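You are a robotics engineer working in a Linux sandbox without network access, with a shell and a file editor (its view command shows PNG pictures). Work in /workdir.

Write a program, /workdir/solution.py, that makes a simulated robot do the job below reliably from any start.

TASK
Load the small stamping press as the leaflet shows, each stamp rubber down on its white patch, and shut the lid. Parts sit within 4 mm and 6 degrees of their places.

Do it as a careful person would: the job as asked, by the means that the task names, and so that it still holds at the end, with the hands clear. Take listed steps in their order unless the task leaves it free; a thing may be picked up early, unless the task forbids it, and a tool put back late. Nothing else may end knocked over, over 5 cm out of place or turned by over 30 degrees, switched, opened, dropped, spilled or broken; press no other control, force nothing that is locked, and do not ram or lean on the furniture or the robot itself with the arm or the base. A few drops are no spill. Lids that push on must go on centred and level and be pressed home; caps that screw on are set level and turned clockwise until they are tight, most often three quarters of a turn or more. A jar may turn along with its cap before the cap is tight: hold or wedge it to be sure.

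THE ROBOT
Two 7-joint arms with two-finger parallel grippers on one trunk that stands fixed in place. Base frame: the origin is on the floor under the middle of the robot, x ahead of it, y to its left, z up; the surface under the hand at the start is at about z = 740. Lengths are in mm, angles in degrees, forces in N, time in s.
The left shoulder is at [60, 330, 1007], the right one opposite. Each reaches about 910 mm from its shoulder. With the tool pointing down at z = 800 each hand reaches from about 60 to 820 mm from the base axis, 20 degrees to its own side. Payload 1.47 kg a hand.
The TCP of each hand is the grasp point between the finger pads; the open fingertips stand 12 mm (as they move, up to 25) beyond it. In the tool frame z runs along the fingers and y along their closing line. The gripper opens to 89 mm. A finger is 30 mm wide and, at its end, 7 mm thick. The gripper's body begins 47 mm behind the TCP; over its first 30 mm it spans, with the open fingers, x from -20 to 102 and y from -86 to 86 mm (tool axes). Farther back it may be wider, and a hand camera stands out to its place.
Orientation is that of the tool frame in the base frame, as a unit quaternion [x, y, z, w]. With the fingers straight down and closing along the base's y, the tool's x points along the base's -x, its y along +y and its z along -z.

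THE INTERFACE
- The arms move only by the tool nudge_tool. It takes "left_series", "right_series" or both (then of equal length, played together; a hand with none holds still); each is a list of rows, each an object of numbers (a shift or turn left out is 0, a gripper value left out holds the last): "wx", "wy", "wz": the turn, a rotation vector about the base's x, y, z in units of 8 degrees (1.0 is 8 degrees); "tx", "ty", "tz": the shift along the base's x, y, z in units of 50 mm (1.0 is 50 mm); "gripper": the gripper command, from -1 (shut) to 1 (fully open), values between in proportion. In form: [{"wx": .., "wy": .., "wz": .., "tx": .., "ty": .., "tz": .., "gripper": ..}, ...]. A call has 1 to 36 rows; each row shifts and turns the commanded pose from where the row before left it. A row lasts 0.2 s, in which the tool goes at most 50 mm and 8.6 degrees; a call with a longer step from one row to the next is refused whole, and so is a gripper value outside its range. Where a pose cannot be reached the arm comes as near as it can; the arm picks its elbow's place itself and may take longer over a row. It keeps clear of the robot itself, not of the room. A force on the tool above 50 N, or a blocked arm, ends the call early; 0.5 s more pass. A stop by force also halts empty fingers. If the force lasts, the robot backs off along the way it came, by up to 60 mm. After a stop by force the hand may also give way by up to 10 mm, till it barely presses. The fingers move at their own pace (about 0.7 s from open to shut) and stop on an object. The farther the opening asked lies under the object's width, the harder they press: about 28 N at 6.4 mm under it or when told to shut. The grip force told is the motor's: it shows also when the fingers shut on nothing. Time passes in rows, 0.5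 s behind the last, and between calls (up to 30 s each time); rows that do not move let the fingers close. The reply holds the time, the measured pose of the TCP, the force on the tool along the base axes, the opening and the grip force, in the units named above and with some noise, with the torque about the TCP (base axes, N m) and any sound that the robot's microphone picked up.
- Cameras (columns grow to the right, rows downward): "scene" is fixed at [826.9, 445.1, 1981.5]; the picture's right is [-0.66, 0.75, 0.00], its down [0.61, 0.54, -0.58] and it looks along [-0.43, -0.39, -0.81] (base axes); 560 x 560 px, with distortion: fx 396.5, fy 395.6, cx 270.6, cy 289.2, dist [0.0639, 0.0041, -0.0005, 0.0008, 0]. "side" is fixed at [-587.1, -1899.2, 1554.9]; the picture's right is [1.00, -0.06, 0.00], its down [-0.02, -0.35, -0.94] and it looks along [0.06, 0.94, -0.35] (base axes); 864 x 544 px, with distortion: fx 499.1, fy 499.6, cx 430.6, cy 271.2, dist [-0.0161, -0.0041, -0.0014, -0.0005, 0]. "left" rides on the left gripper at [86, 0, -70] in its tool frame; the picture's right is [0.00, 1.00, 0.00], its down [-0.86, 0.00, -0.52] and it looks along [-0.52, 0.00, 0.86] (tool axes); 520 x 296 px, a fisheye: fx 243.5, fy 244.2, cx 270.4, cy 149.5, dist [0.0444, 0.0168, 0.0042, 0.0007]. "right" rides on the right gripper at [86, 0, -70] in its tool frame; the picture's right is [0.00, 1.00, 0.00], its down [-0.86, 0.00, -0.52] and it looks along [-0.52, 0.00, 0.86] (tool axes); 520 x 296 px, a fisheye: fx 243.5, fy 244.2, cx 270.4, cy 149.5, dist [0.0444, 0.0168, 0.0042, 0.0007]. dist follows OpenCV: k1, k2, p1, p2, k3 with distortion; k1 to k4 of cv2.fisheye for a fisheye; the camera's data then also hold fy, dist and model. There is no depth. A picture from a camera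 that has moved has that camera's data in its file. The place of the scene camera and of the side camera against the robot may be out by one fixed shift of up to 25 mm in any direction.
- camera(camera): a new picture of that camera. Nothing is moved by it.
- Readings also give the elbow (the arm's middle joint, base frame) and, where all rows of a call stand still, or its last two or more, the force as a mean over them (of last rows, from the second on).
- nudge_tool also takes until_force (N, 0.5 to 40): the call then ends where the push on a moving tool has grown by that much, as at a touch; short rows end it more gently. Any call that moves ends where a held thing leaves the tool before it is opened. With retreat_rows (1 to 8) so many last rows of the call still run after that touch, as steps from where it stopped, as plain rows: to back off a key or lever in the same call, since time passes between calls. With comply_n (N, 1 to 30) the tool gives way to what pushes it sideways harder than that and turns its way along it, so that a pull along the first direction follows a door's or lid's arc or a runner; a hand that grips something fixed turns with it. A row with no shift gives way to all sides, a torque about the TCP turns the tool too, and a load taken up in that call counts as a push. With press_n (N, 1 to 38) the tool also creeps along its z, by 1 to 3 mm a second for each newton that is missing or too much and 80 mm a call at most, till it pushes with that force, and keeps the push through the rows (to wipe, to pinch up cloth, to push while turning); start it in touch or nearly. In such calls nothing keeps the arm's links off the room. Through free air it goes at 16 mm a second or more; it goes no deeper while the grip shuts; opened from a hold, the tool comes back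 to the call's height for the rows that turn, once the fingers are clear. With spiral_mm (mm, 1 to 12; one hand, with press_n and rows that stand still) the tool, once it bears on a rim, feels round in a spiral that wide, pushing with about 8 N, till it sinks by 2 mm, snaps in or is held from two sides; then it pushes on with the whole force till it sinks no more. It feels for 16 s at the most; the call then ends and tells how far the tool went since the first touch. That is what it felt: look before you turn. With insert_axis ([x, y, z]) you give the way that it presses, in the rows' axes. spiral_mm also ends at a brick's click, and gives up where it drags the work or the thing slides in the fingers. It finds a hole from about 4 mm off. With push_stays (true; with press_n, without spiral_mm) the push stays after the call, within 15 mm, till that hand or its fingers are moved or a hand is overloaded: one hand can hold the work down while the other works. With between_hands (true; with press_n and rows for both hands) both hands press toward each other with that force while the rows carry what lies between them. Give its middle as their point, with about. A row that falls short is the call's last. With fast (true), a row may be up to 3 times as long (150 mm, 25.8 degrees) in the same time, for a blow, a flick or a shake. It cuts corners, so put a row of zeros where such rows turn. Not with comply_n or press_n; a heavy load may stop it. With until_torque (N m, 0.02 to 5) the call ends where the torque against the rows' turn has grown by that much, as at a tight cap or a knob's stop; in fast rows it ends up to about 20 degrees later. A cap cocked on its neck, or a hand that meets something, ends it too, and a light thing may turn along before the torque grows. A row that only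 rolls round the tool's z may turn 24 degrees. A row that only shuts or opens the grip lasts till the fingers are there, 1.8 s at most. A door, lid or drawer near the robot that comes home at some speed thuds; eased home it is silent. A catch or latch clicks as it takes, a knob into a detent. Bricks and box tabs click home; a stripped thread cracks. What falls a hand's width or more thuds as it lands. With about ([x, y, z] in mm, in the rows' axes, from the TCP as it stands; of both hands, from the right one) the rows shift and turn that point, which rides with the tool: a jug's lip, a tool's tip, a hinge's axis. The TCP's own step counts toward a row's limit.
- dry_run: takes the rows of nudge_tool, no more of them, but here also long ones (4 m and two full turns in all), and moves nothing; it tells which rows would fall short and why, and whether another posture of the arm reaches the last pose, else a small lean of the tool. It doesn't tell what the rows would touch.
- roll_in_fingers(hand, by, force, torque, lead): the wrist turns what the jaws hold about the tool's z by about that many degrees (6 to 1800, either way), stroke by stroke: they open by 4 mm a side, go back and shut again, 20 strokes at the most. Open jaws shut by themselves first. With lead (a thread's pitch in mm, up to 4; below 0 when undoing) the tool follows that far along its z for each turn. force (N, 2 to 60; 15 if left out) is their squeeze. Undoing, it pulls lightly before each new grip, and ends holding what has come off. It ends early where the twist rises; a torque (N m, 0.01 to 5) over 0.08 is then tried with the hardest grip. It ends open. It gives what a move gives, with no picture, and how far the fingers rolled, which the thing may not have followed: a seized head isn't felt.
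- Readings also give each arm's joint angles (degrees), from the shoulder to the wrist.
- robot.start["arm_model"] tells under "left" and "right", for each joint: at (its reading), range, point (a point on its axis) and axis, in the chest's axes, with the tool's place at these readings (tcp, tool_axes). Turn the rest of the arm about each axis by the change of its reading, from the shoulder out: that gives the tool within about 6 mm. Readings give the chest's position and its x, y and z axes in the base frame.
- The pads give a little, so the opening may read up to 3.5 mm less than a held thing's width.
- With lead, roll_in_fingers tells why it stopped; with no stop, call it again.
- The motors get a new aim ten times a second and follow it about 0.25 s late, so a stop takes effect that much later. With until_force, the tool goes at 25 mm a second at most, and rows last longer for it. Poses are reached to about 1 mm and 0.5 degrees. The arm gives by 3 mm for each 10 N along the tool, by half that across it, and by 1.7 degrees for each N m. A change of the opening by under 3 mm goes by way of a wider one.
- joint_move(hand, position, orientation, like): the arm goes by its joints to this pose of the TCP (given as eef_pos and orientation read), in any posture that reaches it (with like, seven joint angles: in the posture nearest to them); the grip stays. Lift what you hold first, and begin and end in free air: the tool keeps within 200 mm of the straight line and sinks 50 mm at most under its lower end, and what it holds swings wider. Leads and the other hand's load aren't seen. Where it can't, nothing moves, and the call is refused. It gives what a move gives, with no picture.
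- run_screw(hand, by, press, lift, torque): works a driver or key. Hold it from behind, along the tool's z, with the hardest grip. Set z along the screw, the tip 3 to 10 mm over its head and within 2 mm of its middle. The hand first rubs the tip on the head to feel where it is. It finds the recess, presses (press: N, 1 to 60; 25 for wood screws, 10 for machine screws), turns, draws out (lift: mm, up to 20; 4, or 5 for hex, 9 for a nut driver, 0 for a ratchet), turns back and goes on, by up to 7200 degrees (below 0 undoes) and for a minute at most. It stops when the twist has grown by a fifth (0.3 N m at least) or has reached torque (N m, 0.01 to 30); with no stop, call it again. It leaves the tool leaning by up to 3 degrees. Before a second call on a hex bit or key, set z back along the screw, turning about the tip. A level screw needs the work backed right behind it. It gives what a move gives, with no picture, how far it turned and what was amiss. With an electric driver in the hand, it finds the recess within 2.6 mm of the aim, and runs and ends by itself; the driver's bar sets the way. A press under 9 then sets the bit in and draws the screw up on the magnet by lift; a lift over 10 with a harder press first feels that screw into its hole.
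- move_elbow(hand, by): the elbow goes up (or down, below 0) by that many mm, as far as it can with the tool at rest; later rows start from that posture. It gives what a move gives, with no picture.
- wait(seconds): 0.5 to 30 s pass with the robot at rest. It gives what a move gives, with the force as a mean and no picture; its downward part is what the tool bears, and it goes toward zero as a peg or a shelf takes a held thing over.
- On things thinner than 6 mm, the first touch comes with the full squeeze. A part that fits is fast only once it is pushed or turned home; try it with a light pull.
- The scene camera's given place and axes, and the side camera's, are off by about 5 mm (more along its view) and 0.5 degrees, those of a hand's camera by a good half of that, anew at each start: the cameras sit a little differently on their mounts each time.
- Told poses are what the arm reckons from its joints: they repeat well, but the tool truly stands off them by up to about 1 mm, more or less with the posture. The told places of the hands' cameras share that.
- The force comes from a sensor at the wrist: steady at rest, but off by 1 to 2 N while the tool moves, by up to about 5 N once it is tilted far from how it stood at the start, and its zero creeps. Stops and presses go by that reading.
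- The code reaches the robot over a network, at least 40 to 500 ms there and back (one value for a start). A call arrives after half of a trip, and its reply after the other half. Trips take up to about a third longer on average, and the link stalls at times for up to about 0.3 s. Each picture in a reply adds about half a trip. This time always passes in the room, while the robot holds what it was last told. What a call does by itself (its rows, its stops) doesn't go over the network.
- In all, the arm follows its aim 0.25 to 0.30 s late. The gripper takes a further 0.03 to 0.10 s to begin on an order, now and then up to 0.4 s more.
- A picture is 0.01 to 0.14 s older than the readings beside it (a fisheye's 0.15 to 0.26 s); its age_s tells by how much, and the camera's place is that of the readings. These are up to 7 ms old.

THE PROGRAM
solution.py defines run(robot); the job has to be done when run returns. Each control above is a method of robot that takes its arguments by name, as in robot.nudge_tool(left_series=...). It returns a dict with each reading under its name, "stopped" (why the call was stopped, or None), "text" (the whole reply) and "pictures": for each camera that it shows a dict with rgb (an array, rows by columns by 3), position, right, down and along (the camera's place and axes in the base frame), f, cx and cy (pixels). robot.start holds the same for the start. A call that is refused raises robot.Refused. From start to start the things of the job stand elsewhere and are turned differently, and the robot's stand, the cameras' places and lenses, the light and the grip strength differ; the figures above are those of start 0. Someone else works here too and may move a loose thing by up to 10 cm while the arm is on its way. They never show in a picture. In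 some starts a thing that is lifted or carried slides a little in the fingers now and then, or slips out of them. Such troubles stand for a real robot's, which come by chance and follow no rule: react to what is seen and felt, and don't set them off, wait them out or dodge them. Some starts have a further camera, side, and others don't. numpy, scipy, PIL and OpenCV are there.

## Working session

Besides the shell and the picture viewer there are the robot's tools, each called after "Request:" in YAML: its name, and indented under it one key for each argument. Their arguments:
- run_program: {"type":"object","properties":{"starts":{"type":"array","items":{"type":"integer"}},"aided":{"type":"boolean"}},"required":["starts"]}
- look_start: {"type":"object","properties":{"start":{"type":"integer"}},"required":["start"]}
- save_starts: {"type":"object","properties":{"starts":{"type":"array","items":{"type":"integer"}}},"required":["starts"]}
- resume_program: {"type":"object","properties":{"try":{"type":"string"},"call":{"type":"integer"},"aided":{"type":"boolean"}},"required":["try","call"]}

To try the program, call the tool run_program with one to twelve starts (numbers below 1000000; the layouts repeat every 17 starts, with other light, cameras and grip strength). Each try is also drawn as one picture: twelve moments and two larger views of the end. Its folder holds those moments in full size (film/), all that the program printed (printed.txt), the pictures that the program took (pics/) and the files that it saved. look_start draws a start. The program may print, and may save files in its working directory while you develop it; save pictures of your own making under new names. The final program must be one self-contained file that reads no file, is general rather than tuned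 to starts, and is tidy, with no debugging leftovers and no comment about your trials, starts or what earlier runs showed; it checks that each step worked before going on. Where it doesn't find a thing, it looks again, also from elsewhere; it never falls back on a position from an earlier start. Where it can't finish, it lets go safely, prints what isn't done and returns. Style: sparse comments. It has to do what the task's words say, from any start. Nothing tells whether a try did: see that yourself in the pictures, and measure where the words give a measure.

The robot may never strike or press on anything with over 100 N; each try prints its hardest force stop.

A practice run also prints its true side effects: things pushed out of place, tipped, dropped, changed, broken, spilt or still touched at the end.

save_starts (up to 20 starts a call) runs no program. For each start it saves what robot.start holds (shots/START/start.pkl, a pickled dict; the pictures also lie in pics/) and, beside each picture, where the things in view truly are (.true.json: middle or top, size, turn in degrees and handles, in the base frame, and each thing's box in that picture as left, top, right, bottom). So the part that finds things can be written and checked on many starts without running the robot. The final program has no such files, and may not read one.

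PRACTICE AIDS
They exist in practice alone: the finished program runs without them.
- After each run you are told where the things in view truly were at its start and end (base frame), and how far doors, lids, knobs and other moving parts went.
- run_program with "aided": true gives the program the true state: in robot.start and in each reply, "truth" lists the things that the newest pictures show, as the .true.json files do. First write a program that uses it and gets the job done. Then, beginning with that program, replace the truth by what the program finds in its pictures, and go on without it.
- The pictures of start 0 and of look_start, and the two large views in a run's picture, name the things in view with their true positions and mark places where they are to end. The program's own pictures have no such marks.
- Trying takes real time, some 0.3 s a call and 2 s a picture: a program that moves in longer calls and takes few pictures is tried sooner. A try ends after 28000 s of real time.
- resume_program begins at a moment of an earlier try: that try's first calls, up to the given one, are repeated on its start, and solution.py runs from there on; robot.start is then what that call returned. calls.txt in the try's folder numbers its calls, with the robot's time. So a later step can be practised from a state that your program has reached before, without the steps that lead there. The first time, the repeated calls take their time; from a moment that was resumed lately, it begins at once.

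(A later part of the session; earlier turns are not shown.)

```bash
cd /workdir; cat dev/p1.py
```

```text
"""Loads the small stamping press as its leaflet shows and shuts the lid.

Lengths are in mm and angles in degrees. The press frame has its origin in the middle of the well,
x toward the hinge and the red dot at (-x, -y); heights are always those of the base frame.
"""
import itertools
from contextlib import contextmanager, suppress
from dataclasses import dataclass
from functools import cache, cached_property

import cv2
import numpy as np
from scipy import ndimage
from scipy.optimize import least_squares
from scipy.spatial import ConvexHull
from scipy.spatial.transform import Rotation

X, Y, Z = np.eye(3)
DOWN = np.diag([-1.0, 1.0, -1.0])
TABLE = 740.0
CAMERA_AT, WRIST = np.array([86.0, 0.0, -70.0]), np.array([0.0, 0.0, -247.0])


class Trouble(Exception):
    """A step that could not be carried out."""


class Miss(Trouble):
    """A try that failed and may be repeated after a new look."""


# ---------------------------------------------------------------- geometry

def vec(*values):
    return np.array(values, float)


def unit(v):
    return np.asarray(v, float) / np.linalg.norm(v)


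def rot(axis, degrees):
    return cv2.Rodrigues(np.asarray(axis, float) * np.radians(degrees))[0]


def turn_of(R):
    return np.degrees(Rotation.from_matrix(R).as_rotvec())


def wrap(angle, period=360.0):
    return (angle + period / 2) % period - period / 2


def heading(v):
    return float(np.degrees(np.arctan2(v[1], v[0])))


def cos(degrees):
    return np.cos(np.radians(degrees))


def sin(degrees):
    return np.sin(np.radians(degrees))


@dataclass
class Pose:
    p: np.ndarray
    R: np.ndarray

    @staticmethod
    def flat(x, y, z=0.0, yaw=0.0):
        return Pose(vec(x, y, z), rot(Z, yaw))

    def __matmul__(self, other):
        if isinstance(other, Pose):
            return Pose(self.p + self.R @ other.p, self.R @ other.R)
        return np.asarray(other, float) @ self.R.T + self.p

    def __add__(self, shift):
        return Pose(self.p + shift, self.R)

    @property
    def inv(self):
        return Pose(-self.R.T @ self.p, self.R.T)

    @property
    def yaw(self):
        return heading(self.R[:, 0])

    def toward(self, other, share):
        turn = turn_of(other.R @ self.R.T)
        return Pose(self.p + share * (other.p - self.p), rot(turn, share) @ self.R)

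    def gap(self, other):
        """Horizontal distance and turn about the vertical from here to the other pose."""
        return float(np.linalg.norm((other.p - self.p)[:2])), float(wrap(other.yaw - self.yaw))


@dataclass
class Box:
    pose: Pose
    half: tuple

    def distance(self, points):
        d = np.abs(self.pose.inv @ points) - self.half
        return np.linalg.norm(np.maximum(d, 0), axis=-1) + np.minimum(d.max(-1), 0)

    def corners(self):
        return self.pose @ (np.array(list(itertools.product((-1, 1), repeat=3))) * self.half)

    @cached_property
    def top(self):
        return self.corners()[:, 2].max()


# ---------------------------------------------------------------- the arms

def tip_reach(opening):
    """How far the fingertips stand beyond the TCP."""
    return float(np.sqrt(55.0 ** 2 - (opening / 2 - 8.5) ** 2) - 29.5)


def hand_spheres(opening):
    knuckle = [(0, s * (44 + 0.38 * opening), -42 - 0.25 * opening, 10) for s in (-1, 1)]
    return np.array(knuckle + [(0, -25, -72, 30), (0, 25, -72, 30), (0, -14, -120, 38), (0, 14, -120, 38),
                               (-42, 0, -100, 24), (0, 0, -175, 46), (0, 0, -235, 50), (88, 0, -82, 22)], float)


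def finger_spheres(opening):
    return np.array([(x, s * (opening / 2 + 5), z, 9) for x in (-8, 8) for s in (-1, 1)
                     for z in (-12, tip_reach(opening) - 8)], float)


class Chain:
    """Kinematics of one arm."""

    def __init__(self, model, chest):
        self.at = np.array(model["at"])
        self.range = np.array(model["range"])
        self.points = chest @ np.array(model["point"])
        self.axes = np.array([unit(chest.R @ a) for a in model["axis"]])
        self.tool = chest @ Pose(np.array(model["tcp"]),
                                 Rotation.from_matrix(np.array(model["tool_axes"]).T).as_matrix())
        self.shoulder = self.points[0]

    def forward(self, q):
        R, t, points, axes = np.eye(3), np.zeros(3), np.empty((7, 3)), np.empty((7, 3))
        for i, turn in enumerate(self.axes * np.radians(q - self.at)[:, None]):
            points[i], axes[i] = R @ self.points[i] + t, R @ self.axes[i]
            R = R @ cv2.Rodrigues(turn)[0]
            t = points[i] - R @ self.points[i]
        return Pose(t, R) @ self.tool, points, axes

    def inverse(self, goal, q, fixed=None):
        q = np.array(q, float)
        for _ in range(30):
            tool, points, axes = self.forward(q)
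            error = np.r_[(goal.p - tool.p) / 300, cv2.Rodrigues(goal.R @ tool.R.T)[0].ravel()]
            if np.abs(error).max() < 2e-3:
                return q
            J = np.r_[np.cross(axes, tool.p - points).T / 300, axes.T]
            if fixed is not None:
                J[:, fixed] = 0
            error *= min(1.0, 0.5 / np.linalg.norm(error))
            q += np.degrees(J.T @ np.linalg.solve(J @ J.T + 2e-3 * np.eye(6), error))
        return None

    def postures(self, goal):
        """Joint angles that reach the goal, the elbow highest first."""
        wrist = goal @ WRIST - self.shoulder
        if np.linalg.norm(wrist) > 725:
            return
        sense = np.sign(self.axes[0, 2])
        q = vec(sense * heading(wrist), np.linalg.norm(wrist) / 7 - 58, 0, 195 - np.linalg.norm(wrist) / 5, 0, 70, 0)
        tool, _, axes = self.forward(q)
        q[6] = turn_of(goal.R @ tool.R.T) @ axes[6]
        middle = self.inverse(goal, q, fixed=2)
        last = {s: q if middle is None else middle for s in (-1, 0, 1)}
        for swivel in (0, 20, -20, 40, -40, 60, -60, 80, -80):
            seed = last[np.sign(swivel)].copy()
            seed[0] -= (swivel - seed[2]) * cos(seed[1])
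            seed[2] = swivel
            found = self.inverse(goal, seed, fixed=2)
            if found is not None:
                last[np.sign(swivel)] = found
                yield np.r_[found[:6], wrap(found[6])]

    def slack(self, q):
        """Degrees to the nearest joint limit or to the stretched elbow."""
        return float(min((q - self.range[:, 0]).min(), (self.range[:, 1] - q).min(), q[3] - 32))

    def spheres(self, q, hand):
        tool, points, _ = self.forward(q)
        upper = [np.r_[points[0] + s * (points[3] - points[0]), 72] for s in (0.3, 0.65, 1.0)]
        fore = [np.r_[points[3] + s * (points[5] - points[3]), 62] for s in (0.25, 0.5, 0.75, 1.0)]
        return np.r_[upper, fore, np.c_[tool @ hand[:, :3], hand[:, 3]]]


class Arm:
    def __init__(self, robot, side, state, room):
        self.robot, self.side, self.state, self.room = robot, side, state, room
        chest = Pose(np.array(state["chest position"]), np.array(state["chest axes"]).T)
        self.chain = Chain(state["arm_model"][side], chest)
        self.aim = self.pose
        self.mount, self.gain = np.zeros(6), np.ones(3)
        self.other = None
        self.settled, self.parked, self.busy, self.loaded = True, False, False, False
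        self.rest = Pose(vec(260, 390 if side == "left" else -390, 1080), rot(Z, 180) @ DOWN)
        self.rest_q = next(self.chain.postures(self.rest))

    def _read(self, name):
        return np.array(self.state[f"{self.side}_{name}"], float)

    @property
    def pose(self):
        return Pose(self._read("eef_pos"), Rotation.from_quat(self._read("orientation")).as_matrix())

    @property
    def q(self):
        return self._read("joint angles")

    @property
    def force(self):
        return self._read("ft_force")

    @property
    def opening(self):
        return float(self._read("opening"))

    def _call(self, control, **arguments):
        reply = getattr(self.robot, control)(**arguments)
        self.state.update(reply)
        return reply

    # planning

    def body(self, q=None):
        return self.chain.spheres(self.q if q is None else q, hand_spheres(self.opening))

    def room_for(self, q, hand, beside):
        """Least distance of the arm from the room and from the spheres beside it."""
        own = self.chain.spheres(q, hand)
        apart = np.linalg.norm(own[:, None, :3] - beside[:, :3], axis=2) - own[:, 3:] - beside[:, 3]
        return min([apart.min() - 10, (own[:, 2] - own[:, 3]).min() - TABLE]
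                   + [(box.distance(own[:, :3]) - own[:, 3]).min() for box in self.room.values() if box])

    def plan(self, poses, opening, beside=None):
        """The best first posture for following the poses, as (cost, first joint angles, last ones), or None."""
        if max(np.linalg.norm(pose @ WRIST - self.chain.shoulder) for pose in poses) > 725:
            return None
        if beside is None:
            beside = self.other.body(None if self.other.busy else self.other.rest_q)
        path = [poses[0]]
        for a, b in zip(poses, poses[1:]):
            n = int(max(np.linalg.norm(b.p - a.p) / 80, np.linalg.norm(turn_of(b.R @ a.R.T)) / 40)) + 1
            path += [a.toward(b, (i + 1) / n) for i in range(n)]
        hand, best = hand_spheres(opening), None
        for box in filter(None, self.room.values()):
            spheres = np.r_[hand, finger_spheres(opening) - (0, 0, 0, 5)] if box.top > TABLE + 40 else hand
            if (box.distance(np.array([pose @ spheres[:, :3] for pose in path])) - spheres[:, 3]).min() < 5:
                return None
        for first in self.chain.postures(poses[0]):
            q, slack, room = first, 90.0, 90.0
            for pose in path:
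                q = self.chain.inverse(pose, q)
                if q is None:
                    break
                slack, room = min(slack, self.chain.slack(q)), min(room, self.room_for(q, hand, beside))
                if slack < 4 or room < 5:
                    break
            else:
                cost = abs(first[2]) / 40 + max(0, 22 - slack) / 5 + max(0, 25 - room) / 10
                if best is None or cost < best[0]:
                    best = cost, first, q
            if best is not None and best[0] <= abs(first[2]) / 40 + 0.5:
                break
        return best

    def _way_is_free(self, way, hand):
        beside, ends = self.other.body(), (way[0], way[-1])
        least = min([15] + [self.room_for(q, hand, beside) - 2 for q in ends])
        for a, b in zip(way, way[1:]):
            floor = min([TABLE + 45] + [(s[:, 2] - s[:, 3]).min() - 2 for s in (self.chain.spheres(q, hand) for q in (a, b))])
            for share in np.linspace(0, 1, int(np.abs(b - a).max() / 6) + 3)[1:]:
                q = a + share * (b - a)
                s = self.chain.spheres(q, hand)
                if (s[:, 2] - s[:, 3]).min() < floor or self.room_for(q, hand, beside) < least:
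                    return False
        return True

    def _raised(self, q, rise):
        tool = self.chain.forward(q)[0]
        out = (tool.p - self.chain.shoulder) * (1, 1, 0)
        raised = self.chain.inverse(tool + (Z * rise - unit(out) * 0.6 * rise * (np.linalg.norm(out) > 480)), q)
        return raised if raised is not None and self.chain.slack(raised) > 1 else None

    def _ways(self, q):
        """Lists of postures to pass through on the way to q, the simplest first."""
        for rises in sorted(itertools.product((0, 50, 120, 200), repeat=2), key=sum):
            vias = [self._raised(end, rise) for end, rise in zip((self.q, q), rises) if rise]
            if all(via is not None for via in vias):
                yield vias
        lifts = [via for via in (self._raised(end, 50) for end in (self.q, q)) if via is not None]
        noise = np.random.default_rng(0)
        for i in range(120):
            via = self.q + noise.uniform(0.2, 0.8) * (q - self.q) + noise.normal(0, 10 + i / 4, 7)
            if self.chain.slack(via) > 8:
                yield [via]
                yield lifts[:1] + [via] + lifts[1:]

    # moving

    def travel(self, goal, q, load=()):
        """Goes through free air to the goal, in the posture q. The load is given as spheres in the tool frame."""
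        if goal is not self.rest and not self.other.busy:
            self.other.park()
        hand = np.vstack([hand_spheres(self.opening), finger_spheres(self.opening), *load])
        for vias in self._ways(q):
            if self._way_is_free([self.q] + vias + [q], hand):
                try:
                    for via in vias:
                        self._joint_move(self.chain.forward(via)[0], via)
                    self._joint_move(goal, q)
                    return
                except self.robot.Refused:
                    continue
        raise Trouble(f"the {self.side} arm finds no free way")

    def park(self):
        if not self.parked:
            self.travel(self.rest, self.rest_q)
            self.parked = True

    def _joint_move(self, goal, q):
        reply = self._call("joint_move", hand=self.side, position=goal.p.tolist(),
                           orientation=Rotation.from_matrix(goal.R).as_quat().tolist(), like=q.tolist())
        self.aim, self.settled, self.parked = self.pose if reply["stopped"] else goal, False, False
        if reply["stopped"]:
            raise Trouble(f"the {self.side} arm was stopped on its way: {reply['stopped']}")

    def reach(self, *choices):
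        """Goes to the first of the poses that can be reached and opens the fingers out of the camera's way."""
        for goal in choices:
            plan = self.plan([goal], 89)
            if plan is not None:
                self.travel(goal, plan[1])
                if self.opening < 85:
                    self.grip(89)
                return True
        return False

    def follow(self, *poses, speed=150.0, guard=None):
        """Moves the tool straight through the poses. Returns why it was stopped, or None."""
        rows = []
        for a, b in zip((self.aim,) + poses, poses):
            shift, turn = b.p - a.p, turn_of(b.R @ a.R.T)
            n = int(max(np.linalg.norm(shift) / (0.2 * speed), np.linalg.norm(turn) / 8)) + 1
            rows += [dict(zip(("tx", "ty", "tz", "wx", "wy", "wz"), (np.r_[shift / 50, turn / 8] / n).tolist()))] * n
        extra = {} if guard is None else {"until_force": guard}
        self.settled = self.parked = False
        for i in range(0, len(rows), 36):
            reply = self._call("nudge_tool", **{f"{self.side}_series": rows[i:i + 36]}, **extra)
            if reply["stopped"]:
                self.aim = self.pose
                return reply["stopped"]
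        self.aim = poses[-1] if np.linalg.norm(poses[-1].p - self.pose.p) < 4 else self.pose
        return None

    def trim(self, goal, within=0.5):
        """Takes out what the last move left over."""
        for _ in range(3):
            now = self.pose
            turn = goal.R @ now.R.T
            if np.linalg.norm(goal.p - now.p) < within and np.linalg.norm(turn_of(turn)) < 0.3:
                break
            self.follow(Pose(self.aim.p + 0.8 * (goal.p - now.p), rot(turn_of(turn), 0.8) @ self.aim.R), speed=30)
            self.aim = goal

    def touch(self, shift, speed=6.0, force=2.0):
        """Feels its way along the shift. Returns how far it got before a touch, or None."""
        start = self.aim
        return (self.pose.p - start.p) @ unit(shift) if self.follow(start + shift, speed=speed, guard=force) else None

    def grip(self, opening):
        self._call("nudge_tool", **{f"{self.side}_series": [{"gripper": float(np.clip(opening / 44.5 - 1, -1, 1))}]})
        return self.opening

    def let_go(self):
        """Sets down whatever is held and rises."""
        if self.loaded:
            self.touch(Z * (TABLE - self.aim.p[2]), speed=25, force=3)
            self.grip(self.opening + 8)
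        self.loaded = self.busy = False
        if self.aim.p[2] < TABLE + 150:
            self.follow(self.aim + Z * 60, speed=25, guard=8)

    def look(self):
        if not self.settled:
            self._call("wait", seconds=0.5)
            self.settled = True
        picture = self._call("camera", camera=self.side)["pictures"][self.side]
        return View(picture, self, self.pose, self.opening)


# ---------------------------------------------------------------- pictures

class View:
    """One picture of a hand camera, placed with the arm's measured camera mount."""

    def __init__(self, picture, arm, tool, opening):
        self.rgb = np.ascontiguousarray(picture["rgb"]).astype(np.float32)
        self.arm, self.tool, self.opening = arm, tool, opening
        axes = np.array([picture["right"], picture["down"], picture["along"]], float).T
        self.told = Pose(tool @ CAMERA_AT, Rotation.from_matrix(axes).as_matrix())
        self.focal = vec(picture["f"], picture.get("fy", picture["f"]))
        self.centre = vec(picture["cx"], picture["cy"])
        self.dist = np.array(picture["dist"], float)

    def camera(self, mount=None):
        mount = self.arm.mount if mount is None else mount
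        return self.told @ Pose(mount[:3], rot(mount[3:], 1))

    def project(self, points, mount=None):
        q = self.camera(mount).inv @ points
        r = np.hypot(q[..., 0], q[..., 1]) + 1e-9
        t = np.minimum(np.arctan2(r, q[..., 2]), 1.5)
        return q[..., :2] * (t * np.polyval(np.r_[self.dist[::-1], 1], t * t) / r)[..., None] * self.focal + self.centre
```

```bash
cd /workdir; cat dev/p3.py
```

```text
# ---------------------------------------------------------------- the bench and the press

def camera_pose(eye, yaw, pitch):
    """The tool pose whose camera stands at the eye and looks down, toward yaw; pitch turns it further down."""
    R = rot(Z, yaw) @ rot(Y, pitch) @ DOWN
    return Pose(np.asarray(eye, float) - R @ CAMERA_AT, R)


def outward(arm, point, lean):
    """A turn that leans a hand over the point back toward its shoulder."""
    return rot(rot(Z, heading(point - arm.chain.shoulder)) @ Y, -lean)


def overlooks(arm, point, turn, height):
    away = heading(point - arm.chain.shoulder)
    return [camera_pose(np.r_[point[:2], RIM + height + rise] - rot(Z, away + turn) @ X * 0.3 * height
                        - rot(Z, away) @ X * back, away + turn, 10) for rise in (0, 55) for back in (0, 40, 80, 120, 160)]


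class Bench:
    """The two arms and what is known of the things around them."""

    def __init__(self, robot):
        state, self.room = dict(robot.start), {}
        self.left, self.right = (Arm(robot, side, state, self.room) for side in ("left", "right"))
        self.left.other, self.right.other = self.right, self.left
        self.press, self.card, self.lid_angle = None, None, OPEN
        self.overview, self.placed = [], {}

    def arms_for(self, point):
        """The free arms, the handier one first."""
        return sorted((arm for arm in (self.left, self.right) if not arm.busy),
                      key=lambda arm: np.linalg.norm(point - arm.chain.shoulder) + 150 * arm.parked)

    def survey(self):
        views = [self.left.look(), self.right.look()]
        for view in views:
            view.arm.gain = measure_cast(view)
        self.room.update(wall=find_wall(views), leaflet=find_leaflet(views))
        self.room["holder"] = Box(Pose.flat(500, -400, 820), (400, 300, 80))
        try:
            self.left.park()
        except Trouble:
            self.right.park()
        for x, y, yaw in ((600, -170, -90), (600, -370, -90), (600, -600, 90), (580, 150, 90), (560, 400, -90)):
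            arm = self.left if y > 0 else self.right
            if arm.reach(*(camera_pose((x - back, y, 1110 - y / 20), yaw, 12) for back in (0, 40, 80))):
                self.overview.append(arm.look())
        views += self.overview
        self.room["leaflet"] = find_leaflet(views)
        if self.room["leaflet"] is None:
            raise Trouble("the leaflet is not to be seen")
        self.set_press(find_press(views))
        self.calibrate(self.left)
        self.calibrate(self.right)
        self.room["tray"] = find_tray([view for view in views if view.arm is self.left])

    def set_press(self, pose):
        if pose is None:
            raise Trouble("the press is not to be seen")
        before, self.press = self.press, Pose.flat(*pose.p[:2], 0, pose.yaw)
        for part in self.placed.values():
            part.pose = self.press @ before.inv @ part.pose
        self.room["press"] = Box(self.press @ Pose.flat(5, 0, 745), (97, 116, 20))
        self.room["lid"] = self.lid_boxes(self.lid_angle)[0]

    def lid_frame(self, angle):
        return self.press @ Pose(HINGE, rot(Y, angle))

    def lid_boxes(self, angle):
        """The lid's plate and its tab."""
        frame = self.lid_frame(angle)
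        return Box(frame @ Pose.flat(-93, 0, 2), (94, 115, 2.5)), Box(frame @ Pose.flat(*TAB), TAB_HALF)

    def calibrate(self, arm):
        """Finds how the hand's camera sits from pictures of the press taken all round."""
        for _ in range(3):
            views = [arm.look() for turn, height in ((55, 200), (140, 270), (220, 200), (305, 270))
                     if arm.reach(*overlooks(arm, self.press.p, turn, height))]
            pose, arm.mount = find_press(views), np.zeros(6)
            if pose is not None and len(views) > 2:
                pose, share = fit_marks(views, Pose.flat(*pose.p[:2], 0, pose.yaw), press_marks,
                                        (20, 20, 0, 0, 0, 5), (12, 8, 4, 2, 2), calibrate=True)
                self.set_press(pose)
                if share > 0.8:
                    return
        raise Trouble(f"the {arm.side} camera gets no steady view of the press")

    def print_marks(self, view, card, reach):
        """The stamps that are in their places and the white patches that are still free."""
        found = []
        for place in PLACES:
            part = self.placed.get(place)
            if place.kind is not MAGNET:
                where = (self.press @ self.card).inv @ part.pose if part else place.pose
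                marks = place.kind.marks if part else place.kind.patch_marks
                found += [(where @ points, *rest) for points, *rest in marks(view, card @ where, reach)]
        return found

    def all_marks(self, view, press, reach):
        inside = self.print_marks(view, press @ self.card, reach) if self.card else []
        return press_marks(view, press, reach) + [(self.card @ points, *rest) for points, *rest in inside]

    def track_press(self, view):
        """Updates the press's pose and the camera's height from one picture; tells whether it could."""
        for fresh, marks in itertools.product((False, True), (self.all_marks, press_marks)):
            pose = find_press([view]) if fresh else self.press
            if pose is not None:
                pose, share = fit_marks([view], Pose.flat(*pose.p[:2], 0, pose.yaw), marks,
                                        (10, 10, 1.5, 0, 0, 4), (10, 6, 3, 2) if fresh else (6, 3, 2))
                TRACE("track", view.arm, fresh, share, *self.press.gap(pose))
                if share > (0.7 if fresh else 0.45 + 0.05 * self.press.gap(pose)[0]):
                    view.told += -Z * pose.p[2]
                    self.set_press(pose)
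                    return True
        return False

    def look_over(self, point, turn, height):
        for arm in self.arms_for(point):
            if arm.reach(*overlooks(arm, point, turn, height)):
                return arm.look()
        return None

    def press_views(self):
        for turn, height in ((180, 220), (100, 200), (260, 240), (140, 340), (20, 300)):
            view = self.look_over(self.press.p, turn, height)
            if view is not None and self.track_press(view):
                yield view

    def see_press(self):
        for view in self.press_views():
            return view
        raise Trouble("the press is not to be seen")

    def see_card(self):
        """Measures the card in the press by its white patches."""
        self.card = None
        for view in self.press_views():
            for shift in ((0, 0), (8, 8), (12, 0), (0, 12), (-6, -6), (20, 20)):
                pose, share = fit_marks([view], self.press @ (CORNERED + vec(*shift, 0)), self.print_marks,
                                        (10, 10, 0, 0, 0, 6), (10, 6, 3, 2))
                if share > 0.7:
                    self.card = self.press.inv @ pose
                    return self.card
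        raise Trouble("the card's print is not to be seen in the press")


# ---------------------------------------------------------------- the sheets

ENTRY, ROLL = vec(20, 14, 0), 6.0


class Sheets:
    def __init__(self, bench):
        self.bench, self.arm, self.room = bench, bench.right, bench.room
        self.standing, self.holder = [PAD, GRID, CARD], Pose.flat(600, -320, SLOT, 90)
        for sheet in self.standing:
            if self.spot([view for view in bench.overview if view.arm is self.arm], sheet):
                break

    def load(self, sheet):
        for attempt in range(4):
            try:
                grip, turn, lean = self.take(sheet)
                break
            except Miss:
                TRACE("miss", self.arm, str(sys.exc_info()[1]))
                if attempt == 3:
                    raise
        self.lay(sheet, grip, turn, lean)
        if sheet is CARD:
            self.corner_card()
        else:
            self.seat(sheet)

    def spot(self, views, sheet):
        """One sheet tells where the holder and the other sheets stand."""
        pose = find_sheet(views, sheet, views[1].camera().p) if len(views) > 2 else None
        if pose is not None:
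            front = pose.R[:, 2] * np.sign(pose.R[1, 2])
            self.holder = Pose.flat(*(pose.p - front * sheet.slot)[:2], SLOT, heading(front))
            self.room["holder"] = Box(self.holder + Z * 10, (58, 108, 17))
            for other in self.standing:
                self.room[other] = Box(self.holder @ Pose.flat(other.slot, 0, other.half[0]), np.add(other.half[::-1], 2))
        return pose

    def see(self, sheet):
        """Looks at the sheet's upper edge from the front, from above and from behind."""
        asides = [(0, 250), (80, 230), (-80, 230), (160, 250), (-160, 250), (0, 210)]
        aside, height = 0, 190
        for _ in range(10):
            top, front = self.holder @ vec(sheet.slot + aside, 0, 2 * sheet.half[0]), self.holder.R[:, 0]
            views = [self.arm.look() for ahead in (0.55, 0.0, -0.45)
                     if self.arm.reach(*(camera_pose(top + (front * ahead + Z) * (height - back / 4) - X * back,
                                                     heading(-front * sense), 20 - 36 * ahead * sense)
                                         for sense in (1, -1) for back in (0, 40, 80, 120)))]
            pose = self.spot(views, sheet)
            if pose is not None and np.linalg.norm((pose.p - top)[:2]) < 25:
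                return pose
            if pose is None and not asides:
                break
            aside, height = asides.pop(0) if pose is None else (0, 190)
        raise Trouble(f"{sheet.name} is not to be seen in its holder")

    def leaning(self, sheet, turn, angle, offset, roll=0.0):
        """The sheet with its lowest corner that far from a corner of the well, raised by the angle about its foot."""
        corner = Pose(np.r_[-WELL, sheet.rest] + offset, rot(X, roll) @ rot(Y, -angle))
        return self.bench.press @ Pose.flat(0, 0, 0, turn) @ corner @ Pose.flat(*sheet.half)

    def ladder(self, sheet, turn, lean, grip, offset):
        """Tool poses that let the sheet's upper edge down on the lower one of the opened fingers."""
        first = self.leaning(sheet, turn, lean, offset)
        up, across = first.R[:, 0], first.R[:, 2]
        above = (sheet.rest + 2 if sheet is CARD else RIM + 2 if turn else LID_TOP + 1) + 7 * cos(lean) + 8 * sin(lean)
        last = np.degrees(np.arcsin((above - sheet.rest) / (2 * sheet.half[0])))
        poses = []
        for share in np.linspace(0, 1, 6):
            edge = self.leaning(sheet, turn, lean - 10 + share * (last - lean + 10), offset) @ (sheet.half * vec(1, 0, -1))
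            poses.append(Pose(edge + up * (tip_reach(50) - 24 + 16 * share) + across * 25, (first @ grip).R))
        away = poses[-1] + unit(up * (1, 1, 0)) * 16
        return poses + [away, away + Z * 40]

    def plan(self, sheet, pose):
        options = []
        rise = max([2 * other.half[0] for other in self.standing if other is not sheet] + [45]) + 20
        for sense in (1, -1):
            grip = Pose(X * (sheet.half[0] + tip_reach(0) - 26), np.c_[sense * Y, -sense * Z, -X])
            take = [pose @ grip + Z * 45, pose @ grip, pose @ grip + Z * rise]
            taking = self.arm.plan(take, 24)
            for turn, lean in itertools.product((0,) if sheet is CARD else (0, 180), (50, 60, 70, 78)):
                lay = [self.leaning(sheet, turn, lean, ENTRY + Z * 60, ROLL) @ grip, self.leaning(sheet, turn, lean, 0) @ grip]
                laying = taking and self.arm.plan(lay + self.ladder(sheet, turn, lean, grip, 0), 50)
                if laying:
                    cost = taking[0] + laying[0] + turn / 60 + (lean - 50) / 10
                    options.append((cost, grip, take, taking[1], turn, lean, laying[1]))
        if not options:
            raise Trouble(f"{sheet.name} cannot be brought to the press")
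        return min(options, key=lambda option: option[0])[1:]

    def take(self, sheet):
        """Draws the sheet out of its holder and brings it over the press."""
        arm, pose = self.arm, self.see(sheet)
        del self.room[sheet]
        grip, (above, on, out), take_q, turn, lean, lay_q = self.plan(sheet, pose)
        arm.grip(24)
        arm.travel(above, take_q)
        arm.trim(above)
        stop = arm.follow(on, speed=25, guard=3)
        if not stop:
            arm.trim(on)
            arm.grip(0)
        TRACE("pinch", arm, stop)
        if stop or arm.opening < sheet.half[2] or arm.follow(on + Z * 30, speed=25, guard=10):
            arm.grip(24)
            arm.follow(above + Z * 20, speed=25)
            raise Miss(f"the fingers got no hold of {sheet.name}")
        arm.loaded = True
        arm.follow(out, speed=100)
        TRACE("out", arm)
        if arm.opening > sheet.half[2]:
            load = [np.r_[grip.inv @ (vec(x, y, 0) * sheet.half), 10] for x in np.linspace(-1, 1, 5) for y in np.linspace(-1, 1, 7)]
            arm.travel(self.leaning(sheet, turn, lean, ENTRY + Z * 60, ROLL) @ grip, lay_q, load)
            self.bench.track_press(arm.look())
            TRACE("hover", arm)
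        if arm.opening <= sheet.half[2]:
            arm.loaded = False
            raise Miss(f"{sheet.name} slipped from the fingers")
        self.standing.remove(sheet)
        return grip, turn, lean

    def lay(self, sheet, grip, turn, lean):
        """Feels for the well's side, floor and end with the sheet's foot, then lets it down."""
        def tool(shift=0.0, roll=0.0):
            return self.leaning(sheet, turn, lean, offset + Z * shift, roll) @ grip

        arm, well = self.arm, self.bench.press.R @ rot(Z, turn)
        offset = ENTRY + Z * (RIM - 7 - sheet.rest)
        arm.follow(tool(28, ROLL), speed=60)
        arm.trim(tool(28, ROLL))
        calm = arm.force
        if arm.follow(tool(0, ROLL), speed=8, guard=2):
            grip += X * (arm.pose.p[2] - tool(-offset[2], ROLL).p[2]) / sin(lean)
            TRACE("slid", arm, grip.p)
            arm.follow(tool(0, ROLL), speed=10)
        side = arm.touch(well @ -Y * 2 * ENTRY[1], speed=3, force=1.5)
        TRACE("side", arm, side)
        offset[1] -= 0 if side is None else side - 1.2
        arm.follow(tool(), speed=8, guard=4)
        for _ in range(3):
            pushed = (arm.force - calm) @ well[:, 1]
            TRACE("pushed", arm, pushed)
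            if abs(pushed) > 1:
                offset[1] += 0.7 * np.sign(pushed)
                arm.follow(tool(), speed=10)
        depth = arm.touch(-Z * (offset[2] + 10), speed=4, force=3)
        TRACE("floor", arm, depth and depth - offset[2])
        if depth is None:
            raise Trouble(f"{sheet.name} did not come down in the well")
        offset[2] -= depth - 1.5
        arm.follow(tool(), speed=10)
        run = arm.touch(well @ -X * 23, speed=3, force=1.5)
        offset -= (23 if run is None else run - 0.5, 0, 1)
        arm.follow(tool(), speed=10)
        arm.grip(50)
        arm.loaded = False
        *rungs, away, up = self.ladder(sheet, turn, lean, grip, offset * (0, 1, 0))
        if not arm.follow(*rungs, speed=25, guard=4):
            arm.touch(well @ -X * (2 + 2 * sheet.half[2]), speed=3, force=1.5)
            TRACE("ladder", arm, run)
            arm.follow(away, up, speed=25, guard=4)
        TRACE("ladder", arm)
        arm.let_go()

    def rest_finger(self, point, height):
        """Sets the shut fingertips down on a point of the press. Returns the arm and the height that it felt."""
        point = self.bench.press @ vec(*point[:2], height)
        for lean, arm, turn in itertools.product((0, 20, 35, 50), self.bench.arms_for(point), (180, 0)):
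            R = outward(arm, point, lean) @ rot(Z, heading(point - arm.chain.shoulder) + turn) @ DOWN
            tool = Pose(point - R @ lowest_corner(R, 0), R)
            plan = arm.plan([tool + Z * 40, tool], 0)
            if plan and plan[0] < 3:
                arm.grip(0)
                arm.travel(tool + Z * 40, plan[1])
                if not arm.follow(tool + Z * 12, speed=20, guard=2):
                    arm.touch(-Z * 18, speed=5)
                return arm, height + arm.pose.p[2] - tool.p[2]
        raise Trouble("the well is out of reach")

    def feel(self, point, height):
        arm, felt = self.rest_finger(point, height)
        arm.follow(arm.aim + Z * 40)
        TRACE("feel", arm, point, felt - height)
        return felt - height

    def slide(self, point, height, shift, turn=0.0):
        """Draws what lies in the well along under a fingertip."""
        arm, _ = self.rest_finger(point, height)
        start = arm.aim + -Z * 0.8
        arm.follow(start, Pose(start.p + self.bench.press.R @ shift, rot(Z, turn) @ start.R), speed=5, guard=8)
        TRACE("slide", arm, shift)
        arm.follow(arm.aim + Z * 40)

    def seat(self, sheet):
        top = sheet.rest + 2 * sheet.half[2]
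        for _ in range(6):
            view = self.bench.see_press()
            dark, seen = view.sample(self.bench.press @ plane((0, 0), WELL - 15, 4, top), 1 - lit_grey(view))
            proud = self.feel(vec(0, 0), top)
            if proud < -2.5 or (sheet is GRID and dark[seen].mean() > 0.5):
                raise Trouble(f"{sheet.name} is not in the well")
            if proud < 2.5:
                return
            high = max((X, -X, Y, -Y), key=lambda side: self.feel(side[:2] * (WELL - 25), top))
            self.slide(high[:2] * (WELL - 25), top, -20 * high)
        raise Trouble(f"{sheet.name} does not lie flat in the well")

    def corner_card(self, within=1.2):
        for attempt in range(5):
            card = self.bench.see_card()
            distance, turn = card.gap(CORNERED)
            TRACE("card", self.arm, card.p, card.yaw)
            if distance < within + 0.3 * attempt and abs(turn) < 1 + 0.3 * attempt:
                return
            self.slide(card.p, CARD_TOP, CORNERED.p - card.p - (1, 1, 0), turn)
        raise Trouble("the card does not stay in the corner")
```

```bash
cd /workdir; cat dev/p3b.py; cat dev/x3.py; cat dev/ed.py
```

```text
# ---------------------------------------------------------------- the lid

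class Lid:
    """A corner of each finger pinches the ends of the tab, which turns between them."""

    def __init__(self, bench):
        self.bench, self.arm, self.side, self.lean = bench, None, 1, 45

    def tool(self, angle):
        share = np.clip((120 - angle) / (120 - RAISED), 0, 1)
        lean, ahead = 45 + share * (self.lean - 45), self.bench.press.R @ X * self.side
        x, z = cos(lean) * ahead + sin(lean) * Z, sin(lean) * ahead - cos(lean) * Z
        pinch = self.bench.lid_frame(angle) @ (TAB - 2.5 * X)
        return Pose(pinch + 11.5 * x - (tip_reach(48) - 3.5) * z, np.c_[x, np.cross(z, x), z])

    def arc(self, start, end):
        return [self.tool(angle) for angle in np.linspace(start, end, int(abs(end - start) / 5) + 2)[1:]]

    def angle_in(self, view):
        """Open, shut or None, by where the tab shows."""
        for angle in (0.0, OPEN):
            values, seen = view.sample(self.bench.lid_frame(angle) @ (TAB + plane((0, 0), (2, 18), 2, 0)), teal(view))
            TRACE("tab", view.arm, angle, float(seen.mean()), float((values * seen).mean()))
            if (values * seen).mean() > 0.4:
                return angle
        return None

    def see(self):
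        for view in self.bench.press_views():
            angle = self.angle_in(view)
            if angle is not None:
                self.set(angle)
                return angle
        raise Trouble("the lid's tab is not to be seen")

    def set(self, angle):
        self.bench.lid_angle = angle
        self.bench.set_press(self.bench.press)

    def take(self, end, leans=(45,), hindrance=lambda arm, q: 0):
        """Takes hold of the tab in the way that suits a swing to that angle best."""
        start, options = self.bench.lid_angle, []
        for arm, self.side, self.lean in itertools.product((self.bench.left, self.bench.right), (1, -1), leans):
            if self.side < 0 or self.lean > 0:
                plan = arm.plan([self.tool(start) + Z * 50, self.tool(start)] + self.arc(start, end)[::-4][::-1], 62)
                if plan:
                    options.append((plan[0] + hindrance(arm, plan[2]), plan[1], arm, self.side, self.lean))
        if not options:
            raise Trouble("the lid is out of reach")
        _, q, self.arm, self.side, self.lean = min(options, key=lambda option: option[0])
        self.arm.grip(62)
        self.arm.travel(self.tool(start) + Z * 50, q)
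        self.bench.track_press(self.arm.look())
        self.arm.follow(self.tool(start) + Z * 25, speed=60)
        self.arm.trim(self.tool(start) + Z * 25)
        stop = self.arm.follow(self.tool(start), speed=10, guard=3)
        TRACE("tab", self.arm, self.side, self.lean, stop, self.arm.pose.p - self.tool(start).p)
        if np.linalg.norm(self.arm.pose.p - self.tool(start).p) > 3 or self.arm.grip(45) < 46.2:
            self.release()
            raise Miss("the fingers got no hold of the lid's tab")

    def swing(self, end):
        """Slows down near either end."""
        start = self.bench.lid_angle
        first, last = np.clip((start, end), 6, OPEN - 6)
        stop = (self.arm.follow(*self.arc(start, first), speed=20, guard=10)
                or self.arm.follow(*self.arc(first, last), speed=60))
        for guard in () if stop else (3, 5, 8):
            self.arm.follow(self.tool(end + 2 * np.sign(end - last)), speed=5, guard=guard)
            if self.arm.pose.p[2] < self.tool(end).p[2] + 1 or end == RAISED:
                break
        TRACE("swing", self.arm, end, stop, self.arm.pose.p - self.tool(end).p)
        self.set(end)
        if stop or self.arm.opening < 46.2:
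            self.release()
            raise Miss("the lid did not follow")

    def release(self):
        self.arm.grip(62)
        self.arm.follow(self.arm.aim + Z * 60, speed=60)
        self.arm.busy = False

    def turn_to(self, end):
        for _ in range(4):
            if self.see() == end:
                return
            with suppress(Miss):
                self.take(end)
                self.swing(end)
                self.release()
        if self.see() != end:
            raise Trouble("the lid does not turn")

    @contextmanager
    def raised(self, point):
        """Holds the lid up so that the other hand can work around the point."""
        def hindrance(arm, q):
            other = arm.other
            tools = [Pose(np.r_[point[:2], 790], outward(other, point, lean) @ rot(Z, turn) @ DOWN)
                     for lean in (0, 20) for turn in range(0, 360, 90)]
            return sum(other.plan([tool, tool + Z * 60], 89, arm.body(q) + (0, 0, 0, 30)) is None for tool in tools)

        self.turn_to(OPEN)
        self.take(RAISED, (45, 15, -25), hindrance)
        self.swing(RAISED)
        self.arm.busy = True
        try:
            yield
        finally:
            self.arm.other.let_go()
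            self.arm.other.park()
            with suppress(Miss):
                self.swing(OPEN)
                self.release()
            self.turn_to(OPEN)


import pickle, traceback, sys
OUT=open('trace.txt','w')
def say(*a): print(*a,file=OUT,flush=True)
LOG=[]; WATCH=['']; B=[None]; SEEN={}; EV=[]
_look=Arm.look
def look(self):
    v=_look(self); b=B[0]
    LOG.append(dict(tag=traceback.extract_stack(limit=3)[1].name,t=self.state['t'],side=self.side,pic=self.state['pictures'][self.side],tool=(v.tool.p,v.tool.R),opening=v.opening,truth=self.state.get('truth'),extra=(self.mount.copy(),self.gain.copy()),press=b.press and (b.press.p,b.press.R),card=b.card and (b.card.p,b.card.R)))
    return v
Arm.look=look
_call=Arm._call
def call(self,control,**a):
    try: r=_call(self,control,**a)
    except self.robot.Refused as e:
        say('REFUSED',control,str(e)[:150]); raise
    for w in ('heard','leant'):
        for l in r['text'].split('\n'):
            if w in l: say(f"{self.state['t']:.0f} NOTE",control,l[:100])
    if r['stopped'] and 'until_force' not in a: say(f"{self.state['t']:.0f} STOP",control,r['stopped'][:120])
    return r
Arm._call=call
np.set_printoptions(suppress=True,precision=1,linewidth=200)
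def fmt(x):
    if isinstance(x,(float,np.floating)): return f'{x:.2f}' if abs(x)<1 else f'{x:.1f}'
    if isinstance(x,str): return x[:50]
    if isinstance(x,tuple): return ' '.join(fmt(y) for y in x)
    return str(x)
def TRACE(tag,arm,*a):
    if tag=='start': B[0]=arm; return
    st=B[0].left.state; out=''
    if arm: out=f" {arm.side[0]} o{arm.opening}"
    if tag in ('pinch','out','hover','side','floor','ladder','card','slide','held','put','lost','sits','swing') and st.get('truth'):
        pr=[t for t in st['truth'] if 'stamping press' in t['name']]
        P=Pose.flat(*pr[0]['centre'][:2],0,pr[0]['yaw'])@Pose.flat(-3.5,0) if pr else B[0].press
        for t in st['truth']:
            if 'size' not in t: continue
            key=(t['name'],tuple(t['centre']))
            if key not in SEEN and len(SEEN) and 'board' not in t['name']:
                if tag in('held','hover','out','pinch','put') and arm and 'press' not in t['name']: out+=f" |{t['name'][:6]} hand{arm.pose.inv@vec(*t['centre'])} y{wrap(t['yaw']-arm.pose.yaw,180):.0f} t{t['tilt']}"
                else: out+=f" |{t['name'][:6]} {P.inv@vec(*t['centre'])} y{wrap(t['yaw']-P.yaw):.0f} t{t['tilt']}"
        for t in st['truth']: SEEN[(t['name'],tuple(t['centre']))]=1
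    if tag in ('miss','lost','slid'): EV.append(f"{st['t']:.0f}{tag}")
    say(f"{st['t']:.0f} {tag}",*[fmt(x) for x in a],out)
_run=run
def judge(robot):
    T={}
    for e in LOG[-1:]+[dict(truth=robot.camera(camera='scene').get('truth'))]:
        T={}
        for t in e['truth'] or []: 'size' in t and T.setdefault((t['name'],tuple(t['centre'])),t)
        lid=[t['now'] for t in e['truth'] or [] if 'now' in t]
    T=list(T.values()); pr=[t for t in T if 'stamping press' in t['name']]
    if not pr: return ''
    P=Pose.flat(*pr[0]['centre'][:2],0,B[0].press.yaw)@Pose.flat(-3.5,0); out=[]
    for n,goal,sym,tl in [('foam',Pose.flat(0,0,746),180,None),('grid',Pose.flat(0,0,749),180,0),('lilac',CORNERED+Z*750,360,0)]+[('teal' if pl.kind is MAGNET else pl.kind.name.split()[1],CORNERED@pl.pose@Pose.flat(0,1.53*(pl.kind is STAR),0,180),180 if pl.kind is MAGNET else 360,0 if pl.kind is MAGNET else 180) for pl in PLACES]:
        g=P@goal; c=[t for t in T if n in t['name']]
        if not c: out.append(n[:2]+'?'); continue
        t=min(c,key=lambda t:np.linalg.norm(g.p-t['centre'])); d=np.linalg.norm(g.p-t['centre']); a=wrap(t['yaw']-g.yaw,sym)
        out.append(f"{n[:2]}{d:.1f}"+(f"/y{a:.0f}" if abs(a)>2 else '')+(f"/t{t['tilt']}" if tl is not None and abs(t['tilt']-tl)>1 else ''))
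    return ' '.join(out)+f' lid{lid}'
def run(robot):
    try: _run(robot)
    finally:
        pickle.dump(dict(log=LOG,truth=robot.start.get('truth') or []),open('log.pkl','wb'))
        b=B[0]; r=judge(robot) if robot.start.get('truth') and b.press else ''
        print(r,' '.join(EV[:12])); say('END',r)
def sub(f,*pairs):
    p=f'/workdir/dev/{f}.py'; s=open(p).read()
    for a,b in zip(pairs[::2],pairs[1::2]):
        assert s.count(a)==1,(f,s.count(a),a); s=s.replace(a,b)
    open(p,'w').write(s)
```

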